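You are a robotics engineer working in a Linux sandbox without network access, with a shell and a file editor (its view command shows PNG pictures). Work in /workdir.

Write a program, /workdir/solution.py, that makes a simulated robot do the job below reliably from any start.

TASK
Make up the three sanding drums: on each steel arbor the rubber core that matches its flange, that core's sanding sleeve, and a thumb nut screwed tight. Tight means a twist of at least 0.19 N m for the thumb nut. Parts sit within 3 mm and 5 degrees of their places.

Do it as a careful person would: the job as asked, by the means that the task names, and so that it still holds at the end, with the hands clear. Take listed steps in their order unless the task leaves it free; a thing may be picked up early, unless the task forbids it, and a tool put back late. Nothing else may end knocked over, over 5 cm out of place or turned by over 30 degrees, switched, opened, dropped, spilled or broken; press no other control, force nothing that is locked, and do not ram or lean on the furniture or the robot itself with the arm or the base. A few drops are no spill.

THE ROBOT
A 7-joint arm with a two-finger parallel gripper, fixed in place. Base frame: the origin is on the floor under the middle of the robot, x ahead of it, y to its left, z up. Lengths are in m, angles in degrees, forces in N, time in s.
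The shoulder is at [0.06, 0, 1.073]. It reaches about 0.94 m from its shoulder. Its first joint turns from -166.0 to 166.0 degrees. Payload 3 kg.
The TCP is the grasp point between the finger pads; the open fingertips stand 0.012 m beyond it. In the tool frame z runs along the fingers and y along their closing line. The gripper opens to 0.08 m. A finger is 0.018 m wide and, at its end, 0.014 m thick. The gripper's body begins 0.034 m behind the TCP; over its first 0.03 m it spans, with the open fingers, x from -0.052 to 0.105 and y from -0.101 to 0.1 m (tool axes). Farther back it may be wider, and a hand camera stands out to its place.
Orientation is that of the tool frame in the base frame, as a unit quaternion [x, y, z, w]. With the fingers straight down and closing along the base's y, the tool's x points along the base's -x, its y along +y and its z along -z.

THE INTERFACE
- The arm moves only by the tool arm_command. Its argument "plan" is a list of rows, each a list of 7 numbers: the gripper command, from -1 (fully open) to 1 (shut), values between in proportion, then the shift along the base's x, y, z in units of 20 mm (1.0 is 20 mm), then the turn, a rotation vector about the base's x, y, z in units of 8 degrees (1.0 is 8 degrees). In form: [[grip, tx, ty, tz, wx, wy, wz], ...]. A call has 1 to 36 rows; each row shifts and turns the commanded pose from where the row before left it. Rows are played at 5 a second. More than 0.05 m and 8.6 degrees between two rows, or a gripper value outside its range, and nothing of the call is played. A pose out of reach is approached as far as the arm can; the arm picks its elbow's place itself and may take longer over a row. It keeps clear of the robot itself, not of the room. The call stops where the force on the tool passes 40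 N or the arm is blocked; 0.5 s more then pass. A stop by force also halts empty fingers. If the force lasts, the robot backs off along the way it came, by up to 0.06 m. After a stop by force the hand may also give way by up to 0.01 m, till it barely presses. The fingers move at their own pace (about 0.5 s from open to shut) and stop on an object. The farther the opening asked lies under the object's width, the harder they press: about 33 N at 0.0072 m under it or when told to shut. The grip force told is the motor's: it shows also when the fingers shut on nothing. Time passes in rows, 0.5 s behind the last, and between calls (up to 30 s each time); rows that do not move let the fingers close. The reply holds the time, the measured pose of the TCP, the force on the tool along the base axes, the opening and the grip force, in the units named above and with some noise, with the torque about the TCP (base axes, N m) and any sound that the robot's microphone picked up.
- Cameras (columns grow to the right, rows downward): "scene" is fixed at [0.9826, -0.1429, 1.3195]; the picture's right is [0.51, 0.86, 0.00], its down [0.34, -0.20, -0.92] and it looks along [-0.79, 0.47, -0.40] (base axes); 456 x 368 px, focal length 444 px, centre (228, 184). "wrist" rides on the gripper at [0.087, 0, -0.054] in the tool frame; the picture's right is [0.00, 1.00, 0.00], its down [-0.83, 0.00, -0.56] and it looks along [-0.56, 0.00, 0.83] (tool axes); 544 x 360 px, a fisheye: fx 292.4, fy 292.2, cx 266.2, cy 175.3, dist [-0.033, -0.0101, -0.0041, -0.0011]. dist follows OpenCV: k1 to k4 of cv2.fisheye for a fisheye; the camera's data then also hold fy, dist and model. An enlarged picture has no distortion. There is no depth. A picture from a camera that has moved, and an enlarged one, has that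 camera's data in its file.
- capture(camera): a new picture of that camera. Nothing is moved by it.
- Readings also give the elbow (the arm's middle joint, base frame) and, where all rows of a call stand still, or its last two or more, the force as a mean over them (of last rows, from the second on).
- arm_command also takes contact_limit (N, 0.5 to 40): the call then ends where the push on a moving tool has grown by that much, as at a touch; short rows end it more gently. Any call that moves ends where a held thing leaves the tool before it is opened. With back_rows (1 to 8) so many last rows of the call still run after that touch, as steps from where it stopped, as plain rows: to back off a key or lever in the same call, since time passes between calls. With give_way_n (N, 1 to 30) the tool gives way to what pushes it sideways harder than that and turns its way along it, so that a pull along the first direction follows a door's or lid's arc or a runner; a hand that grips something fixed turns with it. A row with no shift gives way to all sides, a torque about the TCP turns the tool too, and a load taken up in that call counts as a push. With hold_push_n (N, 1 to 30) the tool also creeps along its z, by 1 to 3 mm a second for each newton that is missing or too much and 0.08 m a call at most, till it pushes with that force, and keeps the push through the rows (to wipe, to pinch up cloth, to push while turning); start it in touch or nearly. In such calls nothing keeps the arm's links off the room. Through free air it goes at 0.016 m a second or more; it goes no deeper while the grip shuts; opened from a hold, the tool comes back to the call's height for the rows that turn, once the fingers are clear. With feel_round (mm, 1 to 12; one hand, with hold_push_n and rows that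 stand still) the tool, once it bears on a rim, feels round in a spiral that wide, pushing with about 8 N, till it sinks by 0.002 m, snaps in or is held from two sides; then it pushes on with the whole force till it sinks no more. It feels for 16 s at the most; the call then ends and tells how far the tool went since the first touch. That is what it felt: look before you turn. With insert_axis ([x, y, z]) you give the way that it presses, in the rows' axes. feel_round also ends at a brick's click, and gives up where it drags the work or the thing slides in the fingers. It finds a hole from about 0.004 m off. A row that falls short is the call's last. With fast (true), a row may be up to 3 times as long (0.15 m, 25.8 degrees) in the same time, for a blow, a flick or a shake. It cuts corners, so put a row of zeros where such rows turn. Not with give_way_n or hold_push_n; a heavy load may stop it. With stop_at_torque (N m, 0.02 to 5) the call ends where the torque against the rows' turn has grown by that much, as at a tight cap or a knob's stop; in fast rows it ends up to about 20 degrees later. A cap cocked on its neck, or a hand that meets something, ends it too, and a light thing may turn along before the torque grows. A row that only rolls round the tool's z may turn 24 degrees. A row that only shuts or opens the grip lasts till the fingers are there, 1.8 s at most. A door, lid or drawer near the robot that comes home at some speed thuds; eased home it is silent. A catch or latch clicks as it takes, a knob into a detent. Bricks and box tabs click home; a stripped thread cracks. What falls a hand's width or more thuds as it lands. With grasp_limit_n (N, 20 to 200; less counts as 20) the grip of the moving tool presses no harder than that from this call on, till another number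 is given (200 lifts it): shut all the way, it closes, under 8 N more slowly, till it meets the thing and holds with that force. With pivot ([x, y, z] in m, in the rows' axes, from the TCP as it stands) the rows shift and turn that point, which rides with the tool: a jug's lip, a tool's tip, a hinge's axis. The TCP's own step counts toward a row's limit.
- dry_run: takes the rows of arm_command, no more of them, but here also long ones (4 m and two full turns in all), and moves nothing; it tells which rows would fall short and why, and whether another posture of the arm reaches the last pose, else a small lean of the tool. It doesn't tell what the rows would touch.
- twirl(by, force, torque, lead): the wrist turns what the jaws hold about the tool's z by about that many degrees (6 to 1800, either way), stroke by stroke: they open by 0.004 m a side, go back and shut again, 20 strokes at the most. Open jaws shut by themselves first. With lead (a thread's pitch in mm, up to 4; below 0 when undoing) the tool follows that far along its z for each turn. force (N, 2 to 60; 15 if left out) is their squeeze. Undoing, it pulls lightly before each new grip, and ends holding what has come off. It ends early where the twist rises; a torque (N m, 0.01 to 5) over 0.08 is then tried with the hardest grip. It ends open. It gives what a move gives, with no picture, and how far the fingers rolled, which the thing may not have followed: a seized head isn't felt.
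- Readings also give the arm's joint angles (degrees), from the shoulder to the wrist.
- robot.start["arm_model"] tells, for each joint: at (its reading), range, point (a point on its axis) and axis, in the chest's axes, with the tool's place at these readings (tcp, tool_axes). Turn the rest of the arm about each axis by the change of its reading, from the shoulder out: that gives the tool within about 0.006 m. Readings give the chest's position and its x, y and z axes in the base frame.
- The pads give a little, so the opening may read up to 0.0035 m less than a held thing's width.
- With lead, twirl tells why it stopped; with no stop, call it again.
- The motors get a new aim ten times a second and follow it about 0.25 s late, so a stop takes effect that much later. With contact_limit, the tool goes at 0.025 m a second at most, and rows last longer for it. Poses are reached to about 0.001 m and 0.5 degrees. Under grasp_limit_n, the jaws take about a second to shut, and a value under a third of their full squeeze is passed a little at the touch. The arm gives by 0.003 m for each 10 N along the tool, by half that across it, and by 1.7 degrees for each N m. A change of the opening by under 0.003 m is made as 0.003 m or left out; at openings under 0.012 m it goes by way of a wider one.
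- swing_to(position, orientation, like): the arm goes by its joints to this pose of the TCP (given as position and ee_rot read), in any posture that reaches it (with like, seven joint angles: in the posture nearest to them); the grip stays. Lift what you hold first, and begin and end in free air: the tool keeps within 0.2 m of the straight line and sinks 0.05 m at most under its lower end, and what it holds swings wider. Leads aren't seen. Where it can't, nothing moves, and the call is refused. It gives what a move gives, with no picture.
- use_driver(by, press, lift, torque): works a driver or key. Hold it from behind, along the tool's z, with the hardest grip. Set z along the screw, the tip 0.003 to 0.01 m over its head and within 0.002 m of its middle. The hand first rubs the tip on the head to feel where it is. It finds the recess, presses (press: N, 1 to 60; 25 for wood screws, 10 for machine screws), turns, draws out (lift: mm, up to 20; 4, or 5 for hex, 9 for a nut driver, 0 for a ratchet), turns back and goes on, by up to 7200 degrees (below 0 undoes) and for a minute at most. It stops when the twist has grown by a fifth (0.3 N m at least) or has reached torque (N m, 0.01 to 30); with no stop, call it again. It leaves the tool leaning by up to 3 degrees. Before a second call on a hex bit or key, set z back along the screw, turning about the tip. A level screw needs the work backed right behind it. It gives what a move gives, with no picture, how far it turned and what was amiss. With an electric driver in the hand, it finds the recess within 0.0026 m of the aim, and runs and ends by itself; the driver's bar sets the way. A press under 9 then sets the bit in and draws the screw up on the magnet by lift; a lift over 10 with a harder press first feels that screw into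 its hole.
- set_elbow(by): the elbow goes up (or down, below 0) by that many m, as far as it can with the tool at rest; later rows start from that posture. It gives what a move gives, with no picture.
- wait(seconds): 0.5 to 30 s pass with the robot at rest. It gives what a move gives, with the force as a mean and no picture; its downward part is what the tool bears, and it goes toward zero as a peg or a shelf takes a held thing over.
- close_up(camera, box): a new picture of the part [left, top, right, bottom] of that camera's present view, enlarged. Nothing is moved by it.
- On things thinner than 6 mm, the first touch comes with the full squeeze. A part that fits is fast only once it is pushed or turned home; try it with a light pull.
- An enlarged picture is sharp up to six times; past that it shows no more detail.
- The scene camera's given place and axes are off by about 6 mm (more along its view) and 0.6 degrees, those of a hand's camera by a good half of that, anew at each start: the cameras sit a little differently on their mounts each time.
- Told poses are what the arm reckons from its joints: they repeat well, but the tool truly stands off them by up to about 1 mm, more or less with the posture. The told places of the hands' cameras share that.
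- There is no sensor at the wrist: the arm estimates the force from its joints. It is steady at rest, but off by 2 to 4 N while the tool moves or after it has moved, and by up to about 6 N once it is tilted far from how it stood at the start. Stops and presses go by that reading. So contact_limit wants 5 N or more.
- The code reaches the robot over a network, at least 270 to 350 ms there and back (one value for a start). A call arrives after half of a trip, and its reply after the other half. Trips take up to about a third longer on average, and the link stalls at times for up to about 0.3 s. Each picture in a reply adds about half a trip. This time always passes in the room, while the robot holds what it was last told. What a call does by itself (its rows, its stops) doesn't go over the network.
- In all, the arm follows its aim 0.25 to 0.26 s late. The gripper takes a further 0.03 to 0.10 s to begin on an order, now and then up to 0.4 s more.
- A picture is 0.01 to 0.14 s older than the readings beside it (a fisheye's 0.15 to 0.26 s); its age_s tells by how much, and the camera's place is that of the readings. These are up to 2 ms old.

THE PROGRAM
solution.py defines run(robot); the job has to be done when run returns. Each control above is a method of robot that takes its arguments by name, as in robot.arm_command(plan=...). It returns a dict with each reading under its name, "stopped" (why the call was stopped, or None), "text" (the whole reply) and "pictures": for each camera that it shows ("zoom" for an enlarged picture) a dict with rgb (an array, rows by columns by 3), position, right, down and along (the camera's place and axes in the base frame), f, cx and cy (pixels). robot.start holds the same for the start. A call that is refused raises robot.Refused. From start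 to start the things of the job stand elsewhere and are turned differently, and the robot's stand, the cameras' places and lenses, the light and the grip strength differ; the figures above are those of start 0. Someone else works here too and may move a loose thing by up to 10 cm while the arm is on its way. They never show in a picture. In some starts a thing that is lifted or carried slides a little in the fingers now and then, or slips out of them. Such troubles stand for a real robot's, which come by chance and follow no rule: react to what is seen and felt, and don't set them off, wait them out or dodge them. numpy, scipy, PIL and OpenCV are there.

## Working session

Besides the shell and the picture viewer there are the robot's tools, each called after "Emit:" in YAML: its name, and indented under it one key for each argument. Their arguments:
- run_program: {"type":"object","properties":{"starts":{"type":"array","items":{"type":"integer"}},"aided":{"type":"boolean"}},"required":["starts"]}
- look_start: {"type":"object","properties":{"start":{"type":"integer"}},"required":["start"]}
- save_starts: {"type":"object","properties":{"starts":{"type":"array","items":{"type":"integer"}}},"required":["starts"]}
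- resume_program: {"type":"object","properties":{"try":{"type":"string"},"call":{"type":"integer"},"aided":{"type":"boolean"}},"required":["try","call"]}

Start 0 reads:
time: 0.0
position: [0.0972, 0.4058, 1.1638]
ee_rot: [0.001, 1.0, 0.001, 0.0]
contact_force: [0.0, 0.0, 0.0]
wrist_torque: [0.0, 0.0, 0.0]
grip_width: 0.0799
finger_force: 0.0
joint angles: [73.0, -28.0, 9.8, 132.7, 4.7, 75.0, 80.5]
elbow: [0.024, -0.0691, 1.39]
chest position: [-0.0, -0.0001, 1.073]
chest axes: [[1.0, -0.0002, 0.0], [0.0002, 1.0, 0.0], [0.0, 0.0, 1.0]]
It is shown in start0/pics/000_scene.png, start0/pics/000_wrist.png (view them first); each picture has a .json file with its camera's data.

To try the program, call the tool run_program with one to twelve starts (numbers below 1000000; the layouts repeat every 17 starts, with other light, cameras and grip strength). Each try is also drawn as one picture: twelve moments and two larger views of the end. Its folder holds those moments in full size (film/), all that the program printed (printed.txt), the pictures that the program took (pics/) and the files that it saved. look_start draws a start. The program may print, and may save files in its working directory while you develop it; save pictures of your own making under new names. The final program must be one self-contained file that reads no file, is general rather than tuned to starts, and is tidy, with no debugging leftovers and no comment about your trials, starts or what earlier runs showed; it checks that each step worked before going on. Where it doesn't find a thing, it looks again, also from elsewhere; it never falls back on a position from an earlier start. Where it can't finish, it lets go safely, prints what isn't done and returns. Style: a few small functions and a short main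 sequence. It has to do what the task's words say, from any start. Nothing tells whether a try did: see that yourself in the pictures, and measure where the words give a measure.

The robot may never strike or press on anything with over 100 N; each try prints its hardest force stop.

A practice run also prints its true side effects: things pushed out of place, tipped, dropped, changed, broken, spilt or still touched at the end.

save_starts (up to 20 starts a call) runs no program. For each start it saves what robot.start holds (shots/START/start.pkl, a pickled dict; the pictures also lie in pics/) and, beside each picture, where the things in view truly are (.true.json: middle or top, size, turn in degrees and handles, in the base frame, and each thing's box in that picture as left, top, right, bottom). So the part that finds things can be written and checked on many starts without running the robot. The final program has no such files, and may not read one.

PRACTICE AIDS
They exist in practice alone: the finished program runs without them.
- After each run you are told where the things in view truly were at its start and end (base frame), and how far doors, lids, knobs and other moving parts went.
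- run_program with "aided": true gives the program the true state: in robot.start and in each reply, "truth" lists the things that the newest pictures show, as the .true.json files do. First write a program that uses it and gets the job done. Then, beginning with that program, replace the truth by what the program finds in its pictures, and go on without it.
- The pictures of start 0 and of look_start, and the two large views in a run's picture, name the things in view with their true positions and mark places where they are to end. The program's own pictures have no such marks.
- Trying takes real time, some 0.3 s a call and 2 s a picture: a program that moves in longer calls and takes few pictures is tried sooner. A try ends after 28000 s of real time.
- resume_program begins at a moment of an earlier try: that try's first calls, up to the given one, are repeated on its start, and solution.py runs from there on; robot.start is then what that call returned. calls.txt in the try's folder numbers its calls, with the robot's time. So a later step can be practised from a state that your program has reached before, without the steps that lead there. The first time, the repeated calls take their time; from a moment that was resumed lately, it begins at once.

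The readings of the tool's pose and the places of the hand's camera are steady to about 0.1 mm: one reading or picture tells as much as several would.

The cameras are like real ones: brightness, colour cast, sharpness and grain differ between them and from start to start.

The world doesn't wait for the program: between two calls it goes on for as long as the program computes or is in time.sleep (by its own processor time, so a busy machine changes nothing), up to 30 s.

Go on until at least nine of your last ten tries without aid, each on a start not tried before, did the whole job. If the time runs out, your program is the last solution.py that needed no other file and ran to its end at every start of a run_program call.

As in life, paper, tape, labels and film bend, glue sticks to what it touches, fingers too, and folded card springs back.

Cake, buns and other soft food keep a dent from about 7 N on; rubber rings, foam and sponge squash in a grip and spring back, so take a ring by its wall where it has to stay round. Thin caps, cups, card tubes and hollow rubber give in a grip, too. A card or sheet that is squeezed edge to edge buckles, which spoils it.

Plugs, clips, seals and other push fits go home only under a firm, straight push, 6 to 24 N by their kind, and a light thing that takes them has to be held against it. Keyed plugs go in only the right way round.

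```bash
cd /workdir; ls -laR . | head -50; cat start0/pics/*.json; nproc; free -g; python3 -V
```

```text
.:
total 16
drwxr-xr-x  4 agent agent 4096 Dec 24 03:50 .
drwxr-xr-x 22 root  root  4096 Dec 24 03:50 ..
drwxr-xr-x  2 agent agent 4096 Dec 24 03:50 pics
drwxr-xr-x  3 agent agent 4096 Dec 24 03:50 start0

./pics:
total 8
drwxr-xr-x 2 agent agent 4096 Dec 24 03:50 .
drwxr-xr-x 4 agent agent 4096 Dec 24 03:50 ..

./start0:
total 12
drwxr-xr-x 3 agent agent 4096 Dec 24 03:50 .
drwxr-xr-x 4 agent agent 4096 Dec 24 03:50 ..
drwxr-xr-x 2 agent agent 4096 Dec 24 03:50 pics

./start0/pics:
total 608
drwxr-xr-x 2 agent agent   4096 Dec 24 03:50 .
drwxr-xr-x 3 agent agent   4096 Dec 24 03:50 ..
-rw-r--r-- 1 agent agent    197 Jan  1  1970 000_scene.json
-rw-r--r-- 1 agent agent 301488 Jan  1  1970 000_scene.png
-rw-r--r-- 1 agent agent    273 Jan  1  1970 000_wrist.json
-rw-r--r-- 1 agent agent 301396 Jan  1  1970 000_wrist.png
{"position": [0.9826, -0.1429, 1.3195], "right": [0.5078, 0.8615, 0.0], "down": [0.3421, -0.2017, -0.9178], "along": [-0.7906, 0.466, -0.3971], "f": 444.0, "cx": 228.0, "cy": 184.0, "age_s": 0.084}{"position": [0.0115, 0.4049, 1.2173], "right": [0.0011, 1.0, 0.0001], "down": [0.8267, -0.0009, 0.5626], "along": [0.5626, -0.0005, -0.8267], "f": 292.4, "cx": 266.2, "cy": 175.3, "fy": 292.2, "dist": [-0.033, -0.0101, -0.0041, -0.0011], "model": "fisheye", "age_s": 0.21}2
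               total        used        free      shared  buff/cache   available
Mem:               3           0           3           0           0           3
Swap:              0           0           0
Python 3.13.15
```

View /workdir/start0/pics/000_scene.png

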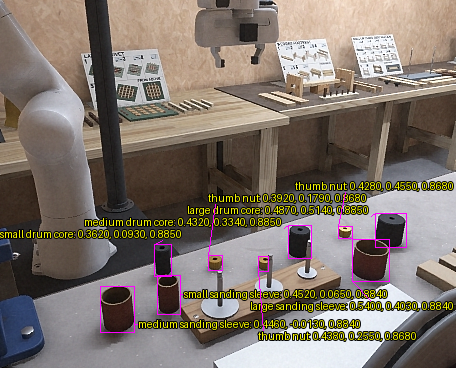

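View /workdir/start0/pics/000_wrist.png

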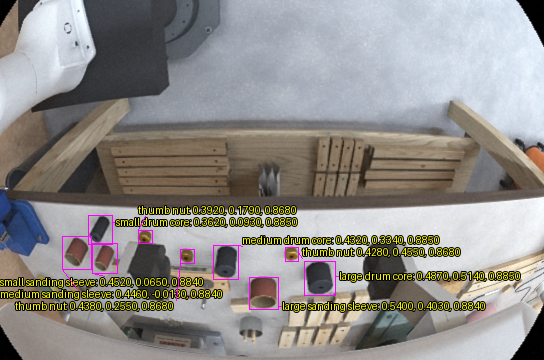

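Emit:
save_starts:
  starts: [0,1,2,3,4,5,6,7,8,9,10,11,12,13,14,15,16]

```text
shots/0: start.pkl, pics/000_scene.true.json, pics/000_wrist.true.json
shots/1: start.pkl, pics/000_scene.true.json, pics/000_wrist.true.json
shots/2: start.pkl, pics/000_scene.true.json, pics/000_wrist.true.json
shots/3: start.pkl, pics/000_scene.true.json, pics/000_wrist.true.json
shots/4: start.pkl, pics/000_scene.true.json, pics/000_wrist.true.json
shots/5: start.pkl, pics/000_scene.true.json, pics/000_wrist.true.json
shots/6: start.pkl, pics/000_scene.true.json, pics/000_wrist.true.json
shots/7: start.pkl, pics/000_scene.true.json, pics/000_wrist.true.json
shots/8: start.pkl, pics/000_scene.true.json, pics/000_wrist.true.json
shots/9: start.pkl, pics/000_scene.true.json, pics/000_wrist.true.json
shots/10: start.pkl, pics/000_scene.true.json, pics/000_wrist.true.json
shots/11: start.pkl, pics/000_scene.true.json, pics/000_wrist.true.json
shots/12: start.pkl, pics/000_scene.true.json, pics/000_wrist.true.json
shots/13: start.pkl, pics/000_scene.true.json, pics/000_wrist.true.json
shots/14: start.pkl, pics/000_scene.true.json, pics/000_wrist.true.json
shots/15: start.pkl, pics/000_scene.true.json, pics/000_wrist.true.json
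shots/16: start.pkl, pics/000_scene.true.json, pics/000_wrist.true.json
```

Emit:
look_start:
  start: 1

```text
time: 0.0
position: [0.4459, -0.0817, 1.169]
ee_rot: [0.001, 1.0, 0.001, 0.0]
contact_force: [0.0, 0.0, 0.0]
wrist_torque: [0.0, 0.0, 0.0]
grip_width: 0.0799
finger_force: 0.1
joint angles: [-9.0, -29.9, -2.5, 133.8, -1.2, 76.2, -10.8]
elbow: [-0.0261, 0.01, 1.3879]
chest position: [0.0001, -0.0, 1.0731]
chest axes: [[1.0, 0.0, 0.0], [0.0, 1.0, 0.0], [0.0, 0.0, 1.0]]
pictures: runs/002_start1/pics/000_scene.png, runs/002_start1/pics/000_wrist.png
```

```bash
cd /workdir; ls -R shots/0; cat shots/0/pics/000_scene.true.json; echo; python3 -c "
import pickle
d=pickle.load(open('shots/0/start.pkl','rb'))
for k,v in d.items():
    if k!='pictures': print(k,v)
for k,v in d['pictures'].items():
    print(k,{a:(b if a!='rgb' else b.shape) for a,b in v.items()})
"
```

```text
shots/0:
pics
start.pkl

shots/0/pics:
000_scene.json
000_scene.png
000_scene.true.json
000_wrist.json
000_wrist.png
000_wrist.true.json
{"time_s": 0.0, "things": [{"name": "small drum core", "centre": [0.362, 0.093, 0.885], "size": [0.026, 0.026, 0.05], "yaw": -81.0, "tilt": 0, "foot_top_z": [0.86, 0.91], "box": [154, 244, 171, 276]}, {"name": "small sanding sleeve", "centre": [0.452, 0.065, 0.884], "size": [0.032, 0.032, 0.049], "yaw": -149.0, "tilt": 0, "foot_top_z": [0.86, 0.909], "box": [157, 275, 180, 314]}, {"name": "medium drum core", "centre": [0.432, 0.334, 0.885], "size": [0.038, 0.038, 0.05], "yaw": -95.0, "tilt": 0, "foot_top_z": [0.86, 0.91], "box": [288, 225, 311, 258]}, {"name": "medium sanding sleeve", "centre": [0.446, -0.013, 0.884], "size": [0.044, 0.044, 0.049], "yaw": 64.0, "tilt": 0, "foot_top_z": [0.86, 0.909], "box": [100, 286, 134, 332]}, {"name": "large drum core", "centre":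 [0.487, 0.514, 0.885], "size": [0.05, 0.05, 0.05], "yaw": 86.0, "tilt": 0, "foot_top_z": [0.86, 0.91], "box": [375, 213, 406, 247]}, {"name": "large sanding sleeve", "centre": [0.54, 0.403, 0.884], "size": [0.056, 0.056, 0.049], "yaw": -95.0, "tilt": 0, "foot_top_z": [0.86, 0.909], "box": [352, 239, 389, 281]}, {"name": "thumb nut", "centre": [0.392, 0.179, 0.868], "size": [0.025, 0.025, 0.016], "yaw": -37.0, "tilt": 0, "foot_top_z": [0.86, 0.876], "box": [208, 255, 222, 270]}, {"name": "thumb nut", "centre": [0.428, 0.455, 0.868], "size": [0.025, 0.025, 0.016], "yaw": 39.0, "tilt": 0, "foot_top_z": [0.86, 0.876], "box": [338, 226, 352, 238]}, {"name": "thumb nut", "centre": [0.438, 0.255, 0.868], "size": [0.025, 0.025, 0.016], "yaw": 17.0, "tilt": 0, "foot_top_z": [0.86, 0.876], "box": [258, 256, 268, 271]}]}
stopped None
text time: 0.0
position: [0.0972, 0.4058, 1.1638]
ee_rot: [0.001, 1.0, 0.001, 0.0]
contact_force: [0.0, 0.0, 0.0]
wrist_torque: [0.0, 0.0, 0.0]
grip_width: 0.0799
finger_force: 0.0
joint angles: [73.0, -28.0, 9.8, 132.7, 4.7, 75.0, 80.5]
elbow: [0.024, -0.0691, 1.39]
chest position: [-0.0, -0.0001, 1.073]
chest axes: [[1.0, -0.0002, 0.0], [0.0002, 1.0, 0.0], [0.0, 0.0, 1.0]]
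time 0.0
position [0.0972, 0.4058, 1.1638]
ee_rot [0.001, 1.0, 0.001, 0.0]
contact_force [0.0, 0.0, 0.0]
wrist_torque [0.0, 0.0, 0.0]
grip_width 0.0799
finger_force 0.0
joint angles [73.0, -28.0, 9.8, 132.7, 4.7, 75.0, 80.5]
elbow [0.024, -0.0691, 1.39]
chest position [-0.0, -0.0001, 1.073]
chest axes [[1.0, -0.0002, 0.0], [0.0002, 1.0, 0.0], [0.0, 0.0, 1.0]]
arm_model {'at': [73.01, -28.02, 9.77, 132.67, 4.74, 74.99, 80.48], 'range': [[-164.0, 164.0], [-99.0, 99.0], [-164.0, 164.0], [6.0, 174.0], [-164.0, 164.0], [-33.0, 179.0], [-209.0, 119.0]], 'point': [[0.06, 0.0, 0.0], [0.06, 0.0, 0.0], [0.0166, -0.142, 0.279], [0.0242, -0.0692, 0.3172], [0.0827, 0.3187, 0.2975], [0.0827, 0.3187, 0.2975], [0.0973, 0.4056, 0.1906]], 'axis': [[0.0, 0.0, 1.0], [-0.9564, 0.2921, 0.0], [-0.1372, -0.4493, 0.8828], [-0.9863, 0.1446, -0.0797], [0.1605, 0.9527, -0.2579], [-0.9861, 0.1662, 0.0002], [0.0, 0.0012, -1.0]], 'slides': [False, False, False, False, False, False, False], 'tcp': [0.0973, 0.4057, 0.0906], 'tool_axes': [[-1.0, 0.0009, 0.0], [0.0009, 1.0, 0.0012], [0.0, 0.0012, -1.0]]}
scene {'position': array([ 0.9826, -0.1429,  1.3195]), 'right': array([0.5078, 0.8615, 0.    ]), 'down': array([ 0.3421, -0.2017, -0.9178]), 'along': array([-0.7906,  0.466 , -0.3971]), 'f': 444.0, 'cx': 228.0, 'cy': 184.0, 'age_s': 0.084, 'rgb': (368, 456, 3)}
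wrist {'position': array([0.0115, 0.4049, 1.2173]), 'right': array([1.1e-03, 1.0e+00, 1.0e-04]), 'down': array([ 0.8267, -0.0009,  0.5626]), 'along': array([ 5.626e-01, -5.000e-04, -8.267e-01]), 'f': 292.4, 'cx': 266.2, 'cy': 175.3, 'fy': 292.2, 'dist': array([-0.033 , -0.0101, -0.0041, -0.0011]), 'model': 'fisheye', 'age_s': 0.21, 'rgb': (360, 544, 3)}
```

View /workdir/runs/002_start1/pics/000_scene.png

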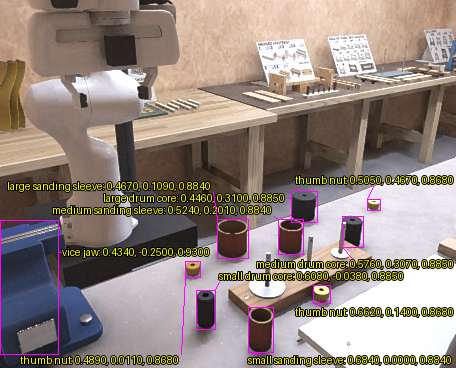

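View /workdir/runs/002_start1/pics/000_wrist.png

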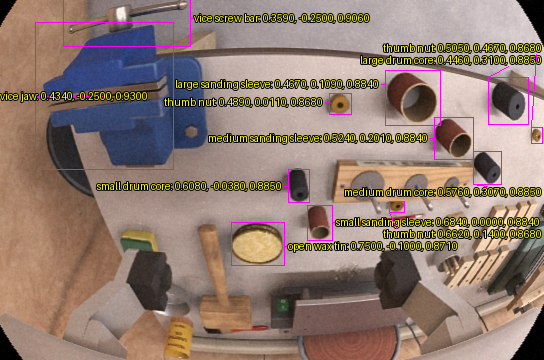

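```bash
cd /workdir; cat > /tmp/a.py <<'E'
import pickle,json,numpy as np,cv2
for s in range(17):
    d=pickle.load(open(f'shots/{s}/start.pkl','rb'))
    T={}
    for c in ('scene','wrist'):
        for t in json.load(open(f'shots/{s}/pics/000_{c}.true.json'))['things']:
            T[(t['name'],tuple(t.get('centre',t.get('top',[]))))]=t
    print('==',s,d['position'],d['ee_rot'],d['joint angles'],d['chest position'],d['pictures']['scene']['position'],d['pictures']['scene']['along'],d['pictures']['scene']['f'])
    w=d['pictures']['wrist'];print('   ',w['f'],w['fy'],w['cx'],w['cy'],w['dist'],w['position']-d['position'],w['along'])
    for k,t in T.items(): print('     ',k,t['size'],t.get('foot_top_z'))
for name in ('scene','wrist'):
  for part in range(2):
    ims=[pickle.load(open(f'shots/{s}/start.pkl','rb'))['pictures'][name]['rgb'] for s in range(part*9,min(17,part*9+9))]
    while len(ims)<9: ims.append(ims[0]*0)
    cv2.imwrite(f'/tmp/m_{name}{part}.png',np.vstack([np.hstack(ims[i*3:i*3+3]) for i in range(3)])[...,::-1])
E
python3 /tmp/a.py
```

```text
== 0 [0.0972, 0.4058, 1.1638] [0.001, 1.0, 0.001, 0.0] [73.0, -28.0, 9.8, 132.7, 4.7, 75.0, 80.5] [-0.0, -0.0001, 1.073] [ 0.9826 -0.1429  1.3195] [-0.7906  0.466  -0.3971] 444.0
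    292.4 292.2 266.2 175.3 [-0.033  -0.0101 -0.0041 -0.0011] [-0.0857 -0.0009  0.0535] [ 5.626e-01 -5.000e-04 -8.267e-01]
      ('small drum core', (0.362, 0.093, 0.885)) [0.026, 0.026, 0.05] [0.86, 0.91]
      ('small sanding sleeve', (0.452, 0.065, 0.884)) [0.032, 0.032, 0.049] [0.86, 0.909]
      ('medium drum core', (0.432, 0.334, 0.885)) [0.038, 0.038, 0.05] [0.86, 0.91]
      ('medium sanding sleeve', (0.446, -0.013, 0.884)) [0.044, 0.044, 0.049] [0.86, 0.909]
      ('large drum core', (0.487, 0.514, 0.885)) [0.05, 0.05, 0.05] [0.86, 0.91]
      ('large sanding sleeve', (0.54, 0.403, 0.884)) [0.056, 0.056, 0.049] [0.86, 0.909]
      ('thumb nut', (0.392, 0.179, 0.868)) [0.025, 0.025, 0.016] [0.86, 0.876]
      ('thumb nut', (0.428, 0.455, 0.868)) [0.025, 0.025, 0.016] [0.86, 0.876]
      ('thumb nut', (0.438, 0.255, 0.868)) [0.025, 0.025, 0.016] [0.86, 0.876]
== 1 [0.4459, -0.0817, 1.169] [0.001, 1.0, 0.001, 0.0] [-9.0, -29.9, -2.5, 133.8, -1.2, 76.2, -10.8] [0.0001, -0.0, 1.0731] [ 1.04   -0.3007  1.2975] [-0.7541  0.5292 -0.3889] 442.9
    292.4 292.2 266.2 175.3 [-0.033  -0.0101 -0.0041 -0.0011] [-0.0879 -0.0006  0.0538] [ 5.607e-01 -7.000e-04 -8.280e-01]
      ('small drum core', (0.608, -0.038, 0.885)) [0.026, 0.026, 0.05] [0.86, 0.91]
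      ('small sanding sleeve', (0.684, 0.0, 0.884)) [0.032, 0.032, 0.049] [0.86, 0.909]
      ('medium drum core', (0.576, 0.307, 0.885)) [0.038, 0.038, 0.05] [0.86, 0.91]
      ('medium sanding sleeve', (0.524, 0.201, 0.884)) [0.044, 0.044, 0.049] [0.86, 0.909]
      ('large drum core', (0.446, 0.31, 0.885)) [0.05, 0.05, 0.05] [0.86, 0.91]
      ('large sanding sleeve', (0.467, 0.109, 0.884)) [0.056, 0.056, 0.049] [0.86, 0.909]
      ('thumb nut', (0.662, 0.14, 0.868)) [0.025, 0.025, 0.016] [0.86, 0.876]
      ('thumb nut', (0.505, 0.467, 0.868)) [0.025, 0.025, 0.016] [0.86, 0.876]
      ('thumb nut', (0.489, 0.011, 0.868)) [0.025, 0.025, 0.016] [0.86, 0.876]Traceback (most recent call last):
  File "/tmp/a.py", line 10, in <module>
    for k,t in T.items(): print('     ',k,t['size'],t.get('foot_top_z'))
                                          ~^^^^^^^^
KeyError: 'size'
```

View /tmp/m_scene0.png

```text
The path /tmp/m_scene0.png does not exist. Please provide a valid path.
```

View /tmp/m_scene1.png

```text
The path /tmp/m_scene1.png does not exist. Please provide a valid path.
```

View /tmp/m_wrist0.png

```text
The path /tmp/m_wrist0.png does not exist. Please provide a valid path.
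```

```bash
cd /workdir; sed -i "s/for k,t in T.items(): print.*/print('   ','; '.join(k[0].replace(' drum','').replace(' sanding','')+str(k[1]) for k in T))/; /w=d\['pictures'\]/d" /tmp/a.py; python3 /tmp/a.py; cat shots/1/pics/000_wrist.true.json
```

```text
== 0 [0.0972, 0.4058, 1.1638] [0.001, 1.0, 0.001, 0.0] [73.0, -28.0, 9.8, 132.7, 4.7, 75.0, 80.5] [-0.0, -0.0001, 1.073] [ 0.9826 -0.1429  1.3195] [-0.7906  0.466  -0.3971] 444.0
    small core(0.362, 0.093, 0.885); small sleeve(0.452, 0.065, 0.884); medium core(0.432, 0.334, 0.885); medium sleeve(0.446, -0.013, 0.884); large core(0.487, 0.514, 0.885); large sleeve(0.54, 0.403, 0.884); thumb nut(0.392, 0.179, 0.868); thumb nut(0.428, 0.455, 0.868); thumb nut(0.438, 0.255, 0.868)
== 1 [0.4459, -0.0817, 1.169] [0.001, 1.0, 0.001, 0.0] [-9.0, -29.9, -2.5, 133.8, -1.2, 76.2, -10.8] [0.0001, -0.0, 1.0731] [ 1.04   -0.3007  1.2975] [-0.7541  0.5292 -0.3889] 442.9
    small core(0.608, -0.038, 0.885); small sleeve(0.684, 0.0, 0.884); medium core(0.576, 0.307, 0.885); medium sleeve(0.524, 0.201, 0.884); large core(0.446, 0.31, 0.885); large sleeve(0.467, 0.109, 0.884); thumb nut(0.662, 0.14, 0.868); thumb nut(0.505, 0.467, 0.868); thumb nut(0.489, 0.011, 0.868); vice jaw(0.434, -0.25, 0.93); vice screw bar(0.359, -0.25, 0.906); open wax tin(0.75, -0.1, 0.871)
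== 2 [0.3815, 0.3089, 1.1523] [0.0, 1.0, 0.0, 0.0] [41.9, -20.4, 1.7, 128.2, 0.6, 72.2, 43.3] [0.0, -0.0, 1.0729] [0.7753 1.0094 1.3325] [-0.2773 -0.8598 -0.4288] 434.2
    small core(0.568, 0.156, 0.885); small sleeve(0.545, 0.306, 0.884); medium core(0.692, 0.563, 0.885); medium sleeve(0.637, 0.141, 0.884); large core(0.598, 0.24, 0.885); large sleeve(0.548, 0.509, 0.884); thumb nut(0.618, 0.3, 0.868); thumb nut(0.508, 0.226, 0.868); thumb nut(0.5, 0.109, 0.868)
== 3 [0.4326, -0.1391, 1.1635] [0.0, 1.0, 0.0, 0.0] [-18.2, -29.3, -1.8, 134.1, -0.9, 75.2, -19.6] [0.0001, 0.0002, 1.073] [-0.1025  0.6338  1.2795] [ 0.763  -0.5516 -0.3368] 463.7
    small core(0.491, 0.379, 0.885); small sleeve(0.702, -0.001, 0.884); medium core(0.54, 0.448, 0.885); medium sleeve(0.527, -0.048, 0.884); large core(0.574, 0.336, 0.885); large sleeve(0.486, 0.127, 0.884); thumb nut(0.612, 0.232, 0.868); thumb nut(0.404, 0.397, 0.868); thumb nut(0.424, 0.04, 0.868); vice jaw(0.384, -0.25, 0.93); vice screw bar(0.309, -0.25, 0.906); open wax tin(0.7, -0.1, 0.871)
== 4 [0.3611, 0.3613, 1.1659] [0.0, 1.0, 0.0, 0.0] [48.8, -16.3, 1.2, 122.3, 0.3, 74.1, 49.9] [0.0, 0.0001, 1.0729] [ 1.0475 -0.5997  1.456 ] [-0.4849  0.7771 -0.4012] 505.5
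    small core(0.539, 0.336, 0.885); small sleeve(0.461, 0.2, 0.884); medium core(0.586, 0.566, 0.885); medium sleeve(0.554, 0.105, 0.884); large core(0.529, 0.426, 0.885); large sleeve(0.552, 0.254, 0.884); thumb nut(0.62, 0.464, 0.868); thumb nut(0.478, 0.279, 0.868); thumb nut(0.467, 0.033, 0.868)
== 5 [0.3685, 0.0841, 1.1469] [0.0, 1.0, 0.0, 0.0] [16.5, -44.2, -1.0, 146.7, -0.7, 77.5, 15.9] [0.0001, 0.0, 1.0729] [ 0.7031 -0.5737  1.1807] [-0.3819  0.902  -0.2012] 483.3
    small core(0.44, 0.119, 0.885); small sleeve(0.383, 0.128, 0.884); medium core(0.487, 0.398, 0.885); medium sleeve(0.371, -0.068, 0.884); large core(0.451, 0.232, 0.885); large sleeve(0.448, -0.064, 0.884); thumb nut(0.415, 0.065, 0.868); thumb nut(0.657, 0.351, 0.868); thumb nut(0.513, -0.027, 0.868); pencil(0.605, 0.13, 0.864); vice jaw(0.334, -0.25, 0.93); vice screw bar(0.259, -0.25, 0.906); pine offcut(0.62, 0.3, 0.87); open wax tin(0.65, -0.1, 0.871)
== 6 [0.3355, 0.348, 1.1697] [0.0, 1.0, -0.001, 0.0] [49.7, -21.0, 1.7, 126.2, 0.6, 74.9, 51.1] [-0.0001, -0.0, 1.0731] [-0.3305  0.4931  1.1753] [ 0.9162 -0.3718 -0.1497] 494.7
    small core(0.543, -0.004, 0.885); small sleeve(0.465, -0.01, 0.884); medium core(0.46, 0.455, 0.885); medium sleeve(0.387, -0.055, 0.884); large core(0.417, 0.251, 0.885); large sleeve(0.443, 0.105, 0.884); thumb nut(0.546, 0.372, 0.868); thumb nut(0.474, 0.332, 0.868); thumb nut(0.383, 0.006, 0.868); pine offcut(0.62, 0.3, 0.87); rough spacer block(0.655, 0.435, 0.87)
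== 7 [-0.16, -0.4215, 1.1841] [0.001, 1.0, 0.0, 0.0] [-114.4, -15.6, -2.8, 118.9, -0.8, 76.6, -116.8] [0.0001, -0.0001, 1.073] [ 0.8571 -0.6034  1.3257] [-0.9068  0.1371 -0.3987] 461.4
    small core(0.33, -0.713, 0.885); small sleeve(0.239, -0.469, 0.884); medium core(0.18, -0.484, 0.885); medium sleeve(-0.062, -0.499, 0.884); large core(0.363, -0.528, 0.885); large sleeve(0.084, -0.469, 0.884); thumb nut(0.205, -0.537, 0.868); thumb nut(0.138, -0.546, 0.868); thumb nut(0.015, -0.768, 0.868); vice jaw(-0.3, -0.433, 0.93); vice screw bar(-0.3, -0.359, 0.906)
== 8 [0.2014, 0.4246, 1.2159] [0.0, 1.0, 0.0, 0.0] [75.4, -20.4, -3.2, 118.8, -1.1, 81.5, 72.6] [0.0001, -0.0, 1.0731] [ 0.6688 -0.4612  1.3493] [-0.4013  0.7962 -0.4529] 421.9
    small core(0.372, 0.451, 0.885); small sleeve(0.489, 0.3, 0.884); medium core(0.551, 0.361, 0.885); medium sleeve(0.374, 0.122, 0.884); large core(0.28, 0.248, 0.885); large sleeve(0.404, -0.068, 0.884); thumb nut(0.414, 0.218, 0.868); thumb nut(0.406, 0.392, 0.868); thumb nut(0.497, -0.016, 0.868)
== 9 [0.329, 0.3742, 1.1641] [0.0, 1.0, 0.0, 0.0] [52.7, -17.9, 1.4, 124.1, 0.5, 73.8, 53.9] [-0.0002, -0.0001, 1.0729] [0.6164 1.0003 1.3003] [-0.3147 -0.8741 -0.37  ] 455.7
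    small core(0.32, 0.302, 0.885); small sleeve(0.393, 0.284, 0.884); medium core(0.45, 0.55, 0.885); medium sleeve(0.467, 0.053, 0.884); large core(0.355, 0.379, 0.885); large sleeve(0.336, 0.125, 0.884); thumb nut(0.513, 0.417, 0.868); thumb nut(0.384, 0.207, 0.868); thumb nut(0.405, 0.101, 0.868); pine offcut(0.57, 0.4, 0.87); pencil(0.555, 0.23, 0.864); dowel pin(0.658, 0.427, 0.894); rough spacer block(0.605, 0.535, 0.87); dowel pin(0.67, 0.406, 0.894); dowel pin(0.682, 0.427, 0.894); dowel tin(0.67, 0.42, 0.88)
== 10 [0.1397, 0.3803, 1.1909] [0.0, 1.0, -0.001, -0.001] [74.7, -31.0, 2.7, 131.4, 1.4, 79.7, 76.8] [-0.0, 0.0001, 1.073] [-0.6561  0.1539  1.1935] [ 0.887   0.4323 -0.1621] 505.5
    small core(0.142, 0.555, 0.885); small sleeve(0.312, 0.4, 0.884); medium core(0.015, 0.567, 0.885); medium sleeve(0.391, 0.434, 0.884); large core(0.087, 0.652, 0.885); large sleeve(0.182, 0.447, 0.884); thumb nut(0.23, 0.389, 0.868); thumb nut(0.036, 0.784, 0.868); thumb nut(0.276, 0.315, 0.868); pencil(0.336, 0.591, 0.864)
== 11 [0.5141, 0.0124, 1.1491] [0.001, 1.0, 0.0, 0.0] [1.3, -18.9, 0.2, 127.2, 0.1, 71.6, 1.5] [0.0, -0.0001, 1.0729] [0.7453 0.8372 1.3635] [-0.3143 -0.8302 -0.4604] 437.0
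    small core(0.627, -0.049, 0.885); small sleeve(0.553, 0.014, 0.884); medium core(0.576, 0.405, 0.885); medium sleeve(0.471, 0.056, 0.884); large core(0.637, 0.279, 0.885); large sleeve(0.489, 0.195, 0.884); thumb nut(0.533, 0.336, 0.868); thumb nut(0.744, 0.327, 0.868); thumb nut(0.538, 0.094, 0.868); pencil(0.705, 0.08, 0.864); vice jaw(0.434, -0.3, 0.93); open wax tin(0.75, -0.15, 0.871); pine offcut(0.72, 0.25, 0.87); vice screw bar(0.359, -0.3, 0.906); sanding disc(0.926, 0.04, 0.99)
== 12 [-0.0888, 0.4782, 1.2096] [-0.001, 1.0, 0.0, 0.0] [79.3, -12.3, 25.0, 110.5, 5.3, 80.7, 102.9] [0.0, -0.0001, 1.0732] [-0.2934  0.9941  1.2964] [ 0.5809 -0.7173 -0.3846] 421.3
    small core(0.264, 0.35, 0.885); small sleeve(0.447, 0.291, 0.884); medium core(0.206, 0.667, 0.885); medium sleeve(0.354, 0.234, 0.884); large core(0.209, 0.493, 0.885); large sleeve(0.13, 0.612, 0.884); thumb nut(0.39, 0.341, 0.868); thumb nut(0.023, 0.631, 0.868); thumb nut(0.349, 0.371, 0.868)
== 13 [0.5136, 0.0085, 1.2054] [0.0, 1.0, -0.001, 0.0] [1.3, -19.3, -0.1, 119.4, -0.1, 80.0, 1.2] [-0.0002, -0.0, 1.073] [-0.0214  0.6813  1.3523] [ 0.7847 -0.4995 -0.3671] 505.5
    small core(0.547, 0.347, 0.885); small sleeve(0.67, 0.059, 0.884); medium core(0.621, 0.441, 0.885); medium sleeve(0.812, 0.147, 0.884); large core(0.688, 0.519, 0.885); large sleeve(0.508, 0.199, 0.884); thumb nut(0.597, 0.378, 0.868); thumb nut(0.544, 0.296, 0.868); thumb nut(0.607, 0.219, 0.868); vice jaw(0.484, -0.15, 0.93); vice screw bar(0.409, -0.15, 0.906); open wax tin(0.8, 0.0, 0.871)
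== 14 [0.4962, 0.1561, 1.2195] [0.0, 1.0, 0.0, 0.0] [17.2, -17.6, 2.1, 115.7, 0.6, 81.8, 19.2] [0.0, 0.0, 1.073] [1.0805 0.7302 1.4195] [-0.6126 -0.7118 -0.3436] 505.5
    small core(0.627, -0.001, 0.885); small sleeve(0.232, -0.327, 0.884); medium core(0.592, -0.06, 0.885); medium sleeve(0.304, -0.401, 0.884); large core(0.412, -0.115, 0.885); large sleeve(0.348, -0.191, 0.884); thumb nut(0.536, -0.124, 0.868); thumb nut(0.486, -0.152, 0.868); thumb nut(0.298, -0.304, 0.868)
== 15 [0.2496, 0.318, 1.1657] [-0.002, 1.0, 0.0, 0.0] [3.2, -49.2, 40.6, 135.7, 29.6, 86.1, 30.1] [-0.0002, -0.0001, 1.073] [0.5181 1.057  1.2045] [-0.1082 -0.9633 -0.2457] 466.9
    small core(0.555, 0.219, 0.885); small sleeve(0.627, 0.041, 0.884); medium core(0.492, 0.399, 0.885); medium sleeve(0.491, 0.317, 0.884); large core(0.578, 0.421, 0.885); large sleeve(0.549, 0.142, 0.884); thumb nut(0.488, 0.459, 0.868); thumb nut(0.513, 0.511, 0.868); thumb nut(0.445, 0.155, 0.868)
== 16 [0.2882, 0.4416, 1.1594] [0.0, 1.0, 0.0, 0.0] [61.6, -11.5, 1.0, 118.4, 0.2, 73.1, 62.6] [-0.0001, -0.0002, 1.0731] [0.6915 0.9342 1.2402] [-0.3515 -0.8904 -0.2892] 464.4
    small core(0.478, 0.356, 0.885); small sleeve(0.631, -0.002, 0.884); medium core(0.641, 0.425, 0.885); medium sleeve(0.486, -0.005, 0.884); large core(0.535, 0.427, 0.885); large sleeve(0.482, 0.138, 0.884); thumb nut(0.56, 0.25, 0.868); thumb nut(0.436, 0.216, 0.868); thumb nut(0.552, 0.093, 0.868)
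{"time_s": 0.0, "things": [{"name": "small drum core", "centre": [0.608, -0.038, 0.885], "size": [0.026, 0.026, 0.05], "yaw": -123.0, "tilt": 0, "foot_top_z": [0.86, 0.91], "box": [288, 169, 309, 202]}, {"name": "small sanding sleeve", "centre": [0.684, 0.0, 0.884], "size": [0.032, 0.032, 0.049], "yaw": -174.0, "tilt": 0, "foot_top_z": [0.86, 0.909], "box": [307, 205, 332, 240]}, {"name": "medium drum core", "centre": [0.576, 0.307, 0.885], "size": [0.038, 0.038, 0.05], "yaw": -69.0, "tilt": 0, "foot_top_z": [0.86, 0.91], "box": [473, 151, 501, 184]}, {"name": "medium sanding sleeve", "centre": [0.524, 0.201, 0.884], "size": [0.044, 0.044, 0.049], "yaw": 105.0, "tilt": 0, "foot_top_z": [0.86, 0.909], "box": [434, 117, 473, 159]}, {"name": "large drum core", "centre": [0.446, 0.31, 0.885], "size": [0.05, 0.05, 0.05], "yaw": 112.0, "tilt": 0, "foot_top_z": [0.86, 0.91], "box": [488, 77, 528, 124]}, {"name": "large sanding sleeve", "centre": [0.467, 0.109, 0.884], "size": [0.056, 0.056, 0.049], "yaw": 38.0, "tilt": 0, "foot_top_z": [0.86, 0.909], "box": [385, 70, 440, 125]}, {"name": "thumb nut", "centre": [0.662, 0.14, 0.868], "size": [0.025, 0.025, 0.016], "yaw": -110.0, "tilt": 0, "foot_top_z": [0.86, 0.876], "box": [389, 201, 404, 212]}, {"name": "thumb nut", "centre": [0.505, 0.467, 0.868], "size": [0.025, 0.025, 0.016], "yaw": -157.0, "tilt": 0, "foot_top_z": [0.86, 0.876], "box": [531, 127, 542, 143]}, {"name": "thumb nut", "centre": [0.489, 0.011, 0.868], "size": [0.025, 0.025, 0.016], "yaw": -173.0, "tilt": 0, "foot_top_z": [0.86, 0.876], "box": [329, 93, 351, 114]}, {"name": "vice jaw", "centre": [0.434, -0.25, 0.93], "moves": "slides", "axis": [-1.0, 0.0, 0.0], "now": 0.0, "shut_open": [0.0, 0.08], "box": [35, 22, 173, 169]}, {"name": "vice screw bar", "centre":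 [0.359, -0.25, 0.906], "handles": [[0.357, -0.25, 0.906]], "moves": "turns", "axis": [1.0, 0.0, 0.0], "pivot": [0.375, -0.25, 0.906], "now": 0.0, "shut_open": [0.0, 200.0], "box": [63, -7, 190, 46]}, {"name": "open wax tin", "centre": [0.75, -0.1, 0.871], "size": [0.09, 0.09, 0.022], "yaw": -90.0, "tilt": 0, "foot_top_z": [0.86, 0.882], "box": [231, 222, 284, 265]}]}
```

View /tmp/m_scene0.png

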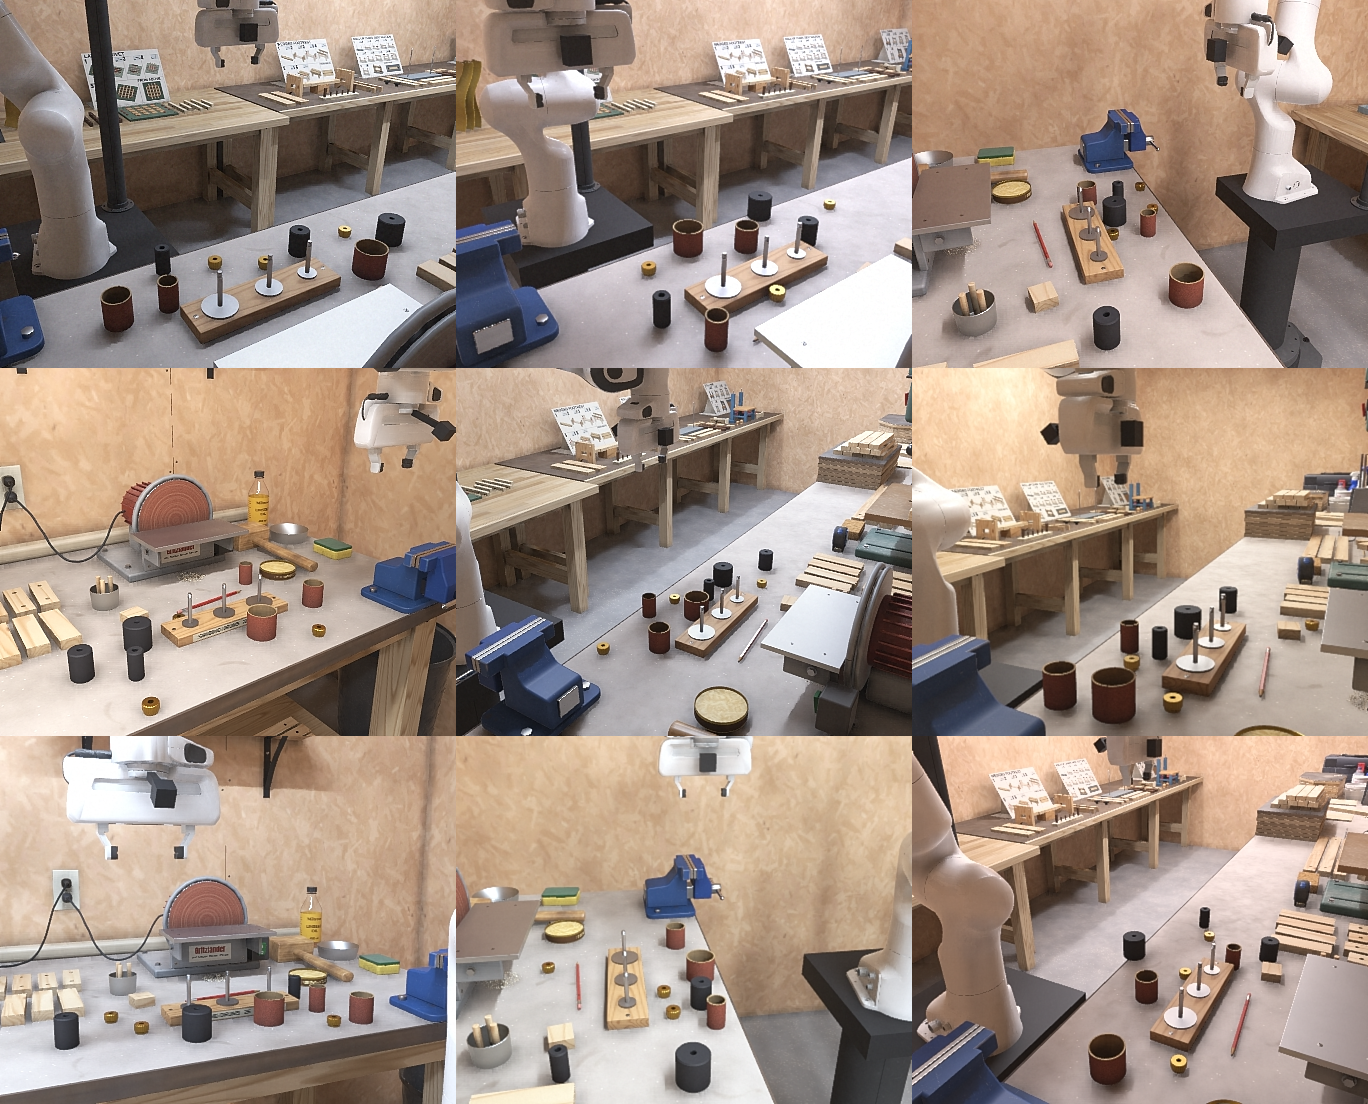

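View /tmp/m_scene1.png

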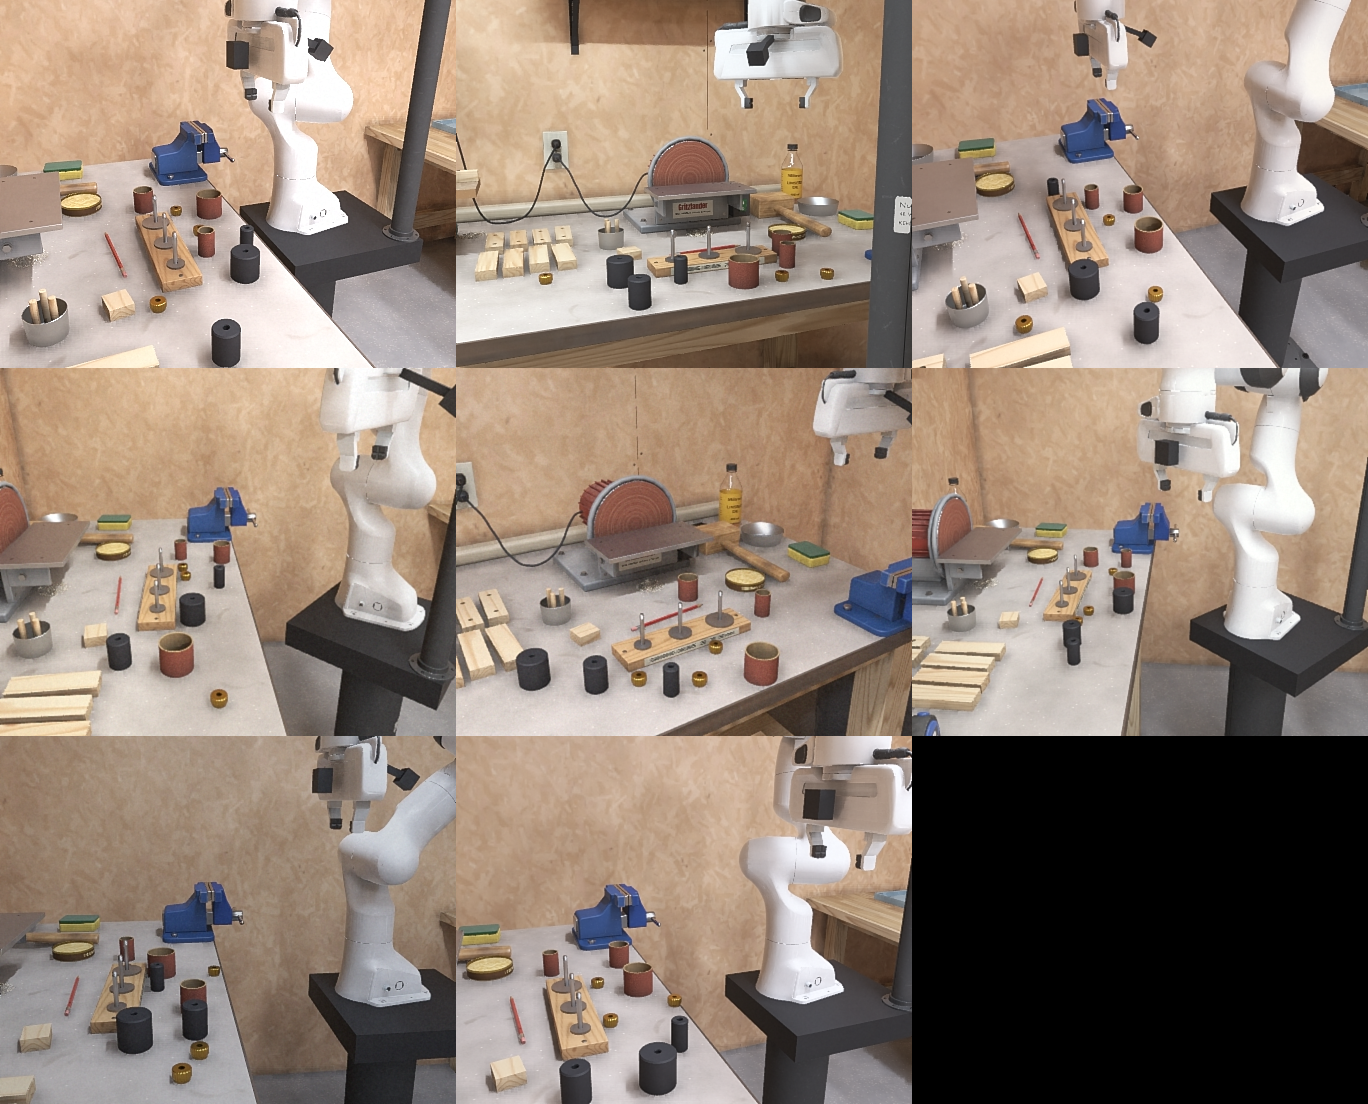

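View /tmp/m_wrist0.png

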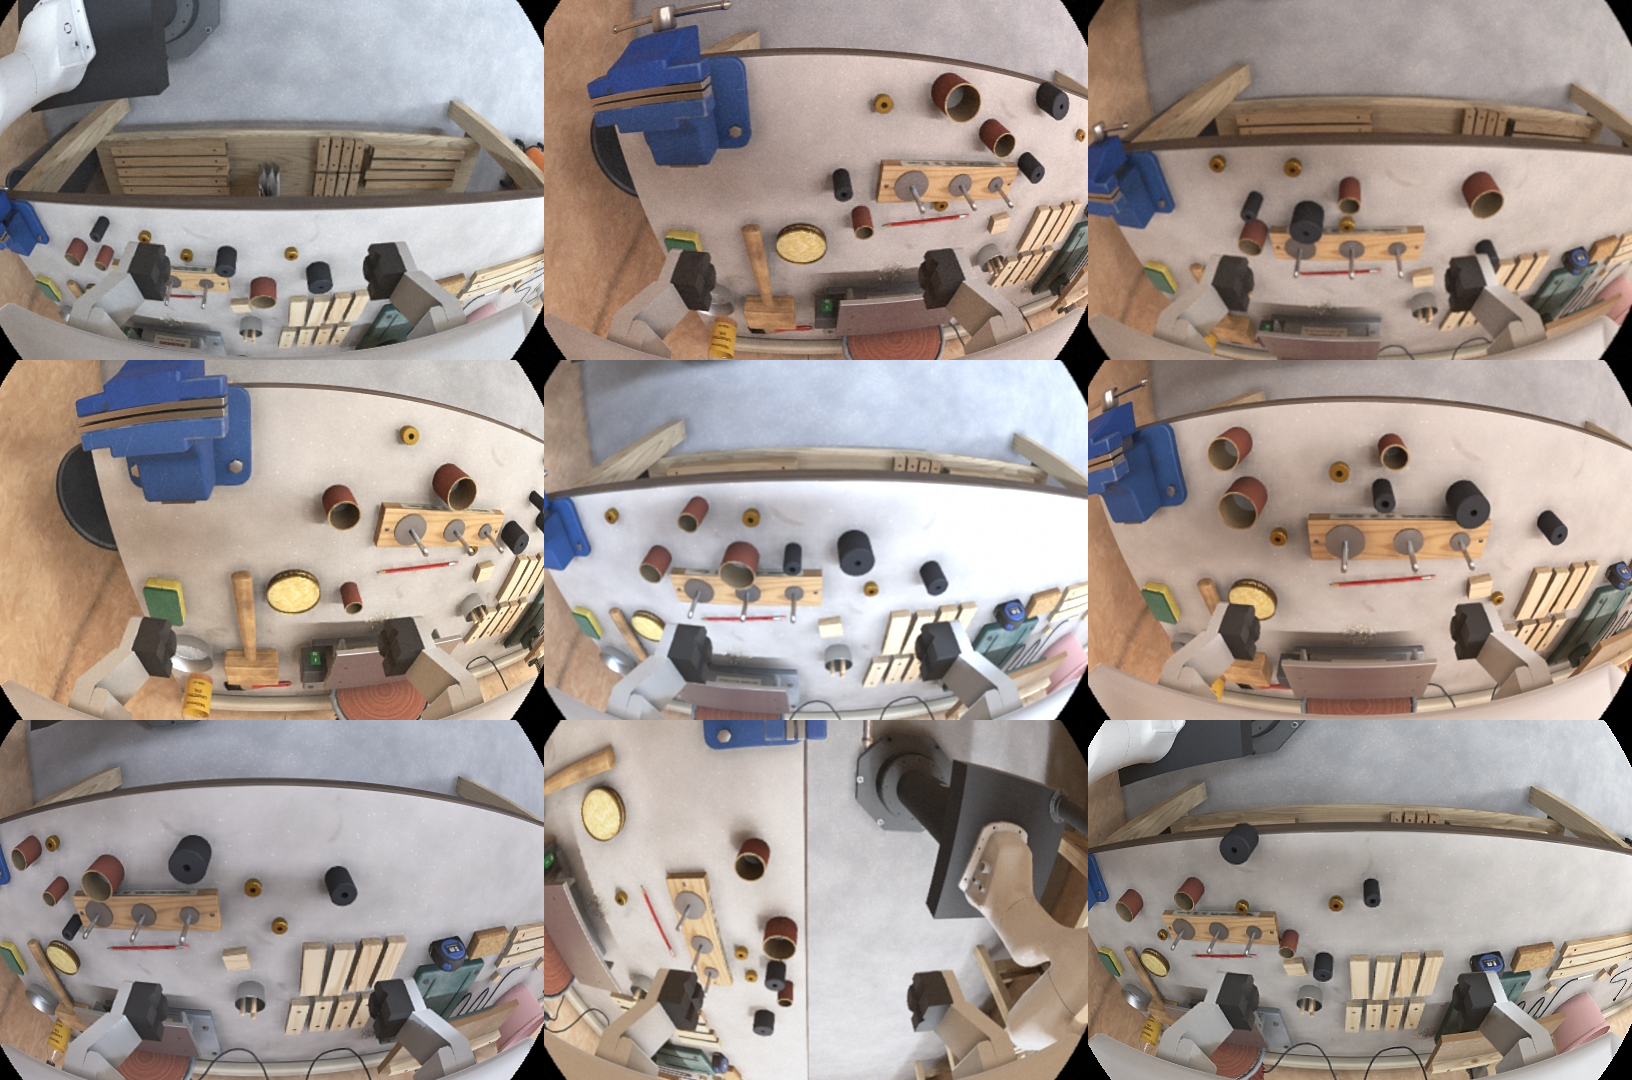

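```bash
mkdir -p /workdir/dev; cd /workdir; cat > dev/base.py <<'E'
import pickle
import numpy as np, cv2
from scipy.spatial.transform import Rotation as Rot

DOWN = Rot.from_quat([0, 1, 0, 0])
def att(yaw, pitch=0.0):
    return Rot.from_euler('z', yaw, degrees=True) * Rot.from_euler('y', pitch, degrees=True) * DOWN
class Arm:
    def __init__(s, robot):
        s.r = robot; s.last = robot.start; s.grip = -1; s.n = 0
    @property
    def p(s): return np.array(s.last['position'])
    @property
    def R(s): return Rot.from_quat(s.last['ee_rot'])
    def move(s, p, R=None, step=0.04, **kw):
        R = s.R if R is None else R
        d = np.array(p) - s.p; w = (R * s.R.inv()).as_rotvec(degrees=True)
        n = max(1, int(np.ceil(max(np.linalg.norm(d) / step, np.linalg.norm(w) / 8))))
        rows = [[s.grip, *(d / n / 0.02), *(w / n / 8)]] * n
        for i in range(0, n, 36):
            s.last = s.r.arm_command(plan=[list(map(float, r)) for r in rows[i:i + 36]], **kw)
            if s.last['stopped']: break
        print('move', np.round(p, 4), '->', s.last['position'], 'roterr', np.round((R * s.R.inv()).as_rotvec(degrees=True), 2), 't', s.last['time'], s.last['stopped'], 'F', s.last['contact_force'], 'w', s.last['grip_width'], s.last['finger_force'], list(s.last['pictures']))
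        return s.last
    def shot(s, cam='wrist', box=None, tag=''):
        r = s.r.capture(camera=cam) if box is None else s.r.close_up(camera=cam, box=[int(b) for b in box])
        pickle.dump(dict(r=r, last={k: v for k, v in s.last.items() if k != 'pictures'}, box=box, tag=tag), open(f'shot{s.n:03d}.pkl', 'wb')); s.n += 1
        return r
def project(pic, P):
    P = np.asarray(P, float) - pic['position']
    x, y, z = P @ pic['right'], P @ pic['down'], P @ pic['along']
    if pic.get('model') == 'fisheye':
        r = np.hypot(x, y) + 1e-12; t = np.arctan2(r, z); k = pic['dist']
        s = t * (1 + k[0] * t**2 + k[1] * t**4 + k[2] * t**6 + k[3] * t**8) / r
    else: s = 1 / z
    return np.stack([pic['cx'] + pic['f'] * x * s, pic['cy'] + pic.get('fy', pic['f']) * y * s], -1)
E
cat dev/base.py > solution.py; cat >> solution.py <<'E'
def run(robot):
    a = Arm(robot)
    r = a.shot('scene', [130, 0, 290, 110]); print(r['text']); print({k: v for k, v in r.items() if k not in ('pictures', 'text', 'truth')})
    print({k: (v if k != 'rgb' else v.shape) for k, v in r['pictures']['zoom'].items()})
    r = a.move([0.65, 0.12, 1.15], att(0, 20)); print(r['text'])
    r = a.shot(); print(r['text'])
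    pic = r['pictures']['wrist']
    for P in ([0.637, 0.279, 0.9], [0.489, 0.195, 0.9], [0.538, 0.094, 0.87]):
        u = project(pic, P)
        r = a.shot(box=[u[0] - 45, u[1] - 45, u[0] + 45, u[1] + 45]); print(r['text'])
        print({k: (v if k != 'rgb' else v.shape) for k, v in r['pictures']['zoom'].items()})
    r = a.shot(box=[100, 60, 440, 280]); print({k: (v if k != 'rgb' else v.shape) for k, v in r['pictures']['zoom'].items()})
    a.move([0.60, 0.10, 1.0], att(0, 0))
    a.shot(); a.shot(box=[190, 130, 350, 290])
    a.shot('scene'); a.shot('scene', [80, 60, 260, 240])
    a.move([0.60, 0.10, 1.0], att(70, 0))
    a.shot(); a.shot('scene', [60, 60, 260, 260])
E
```

```text
(no output)
```

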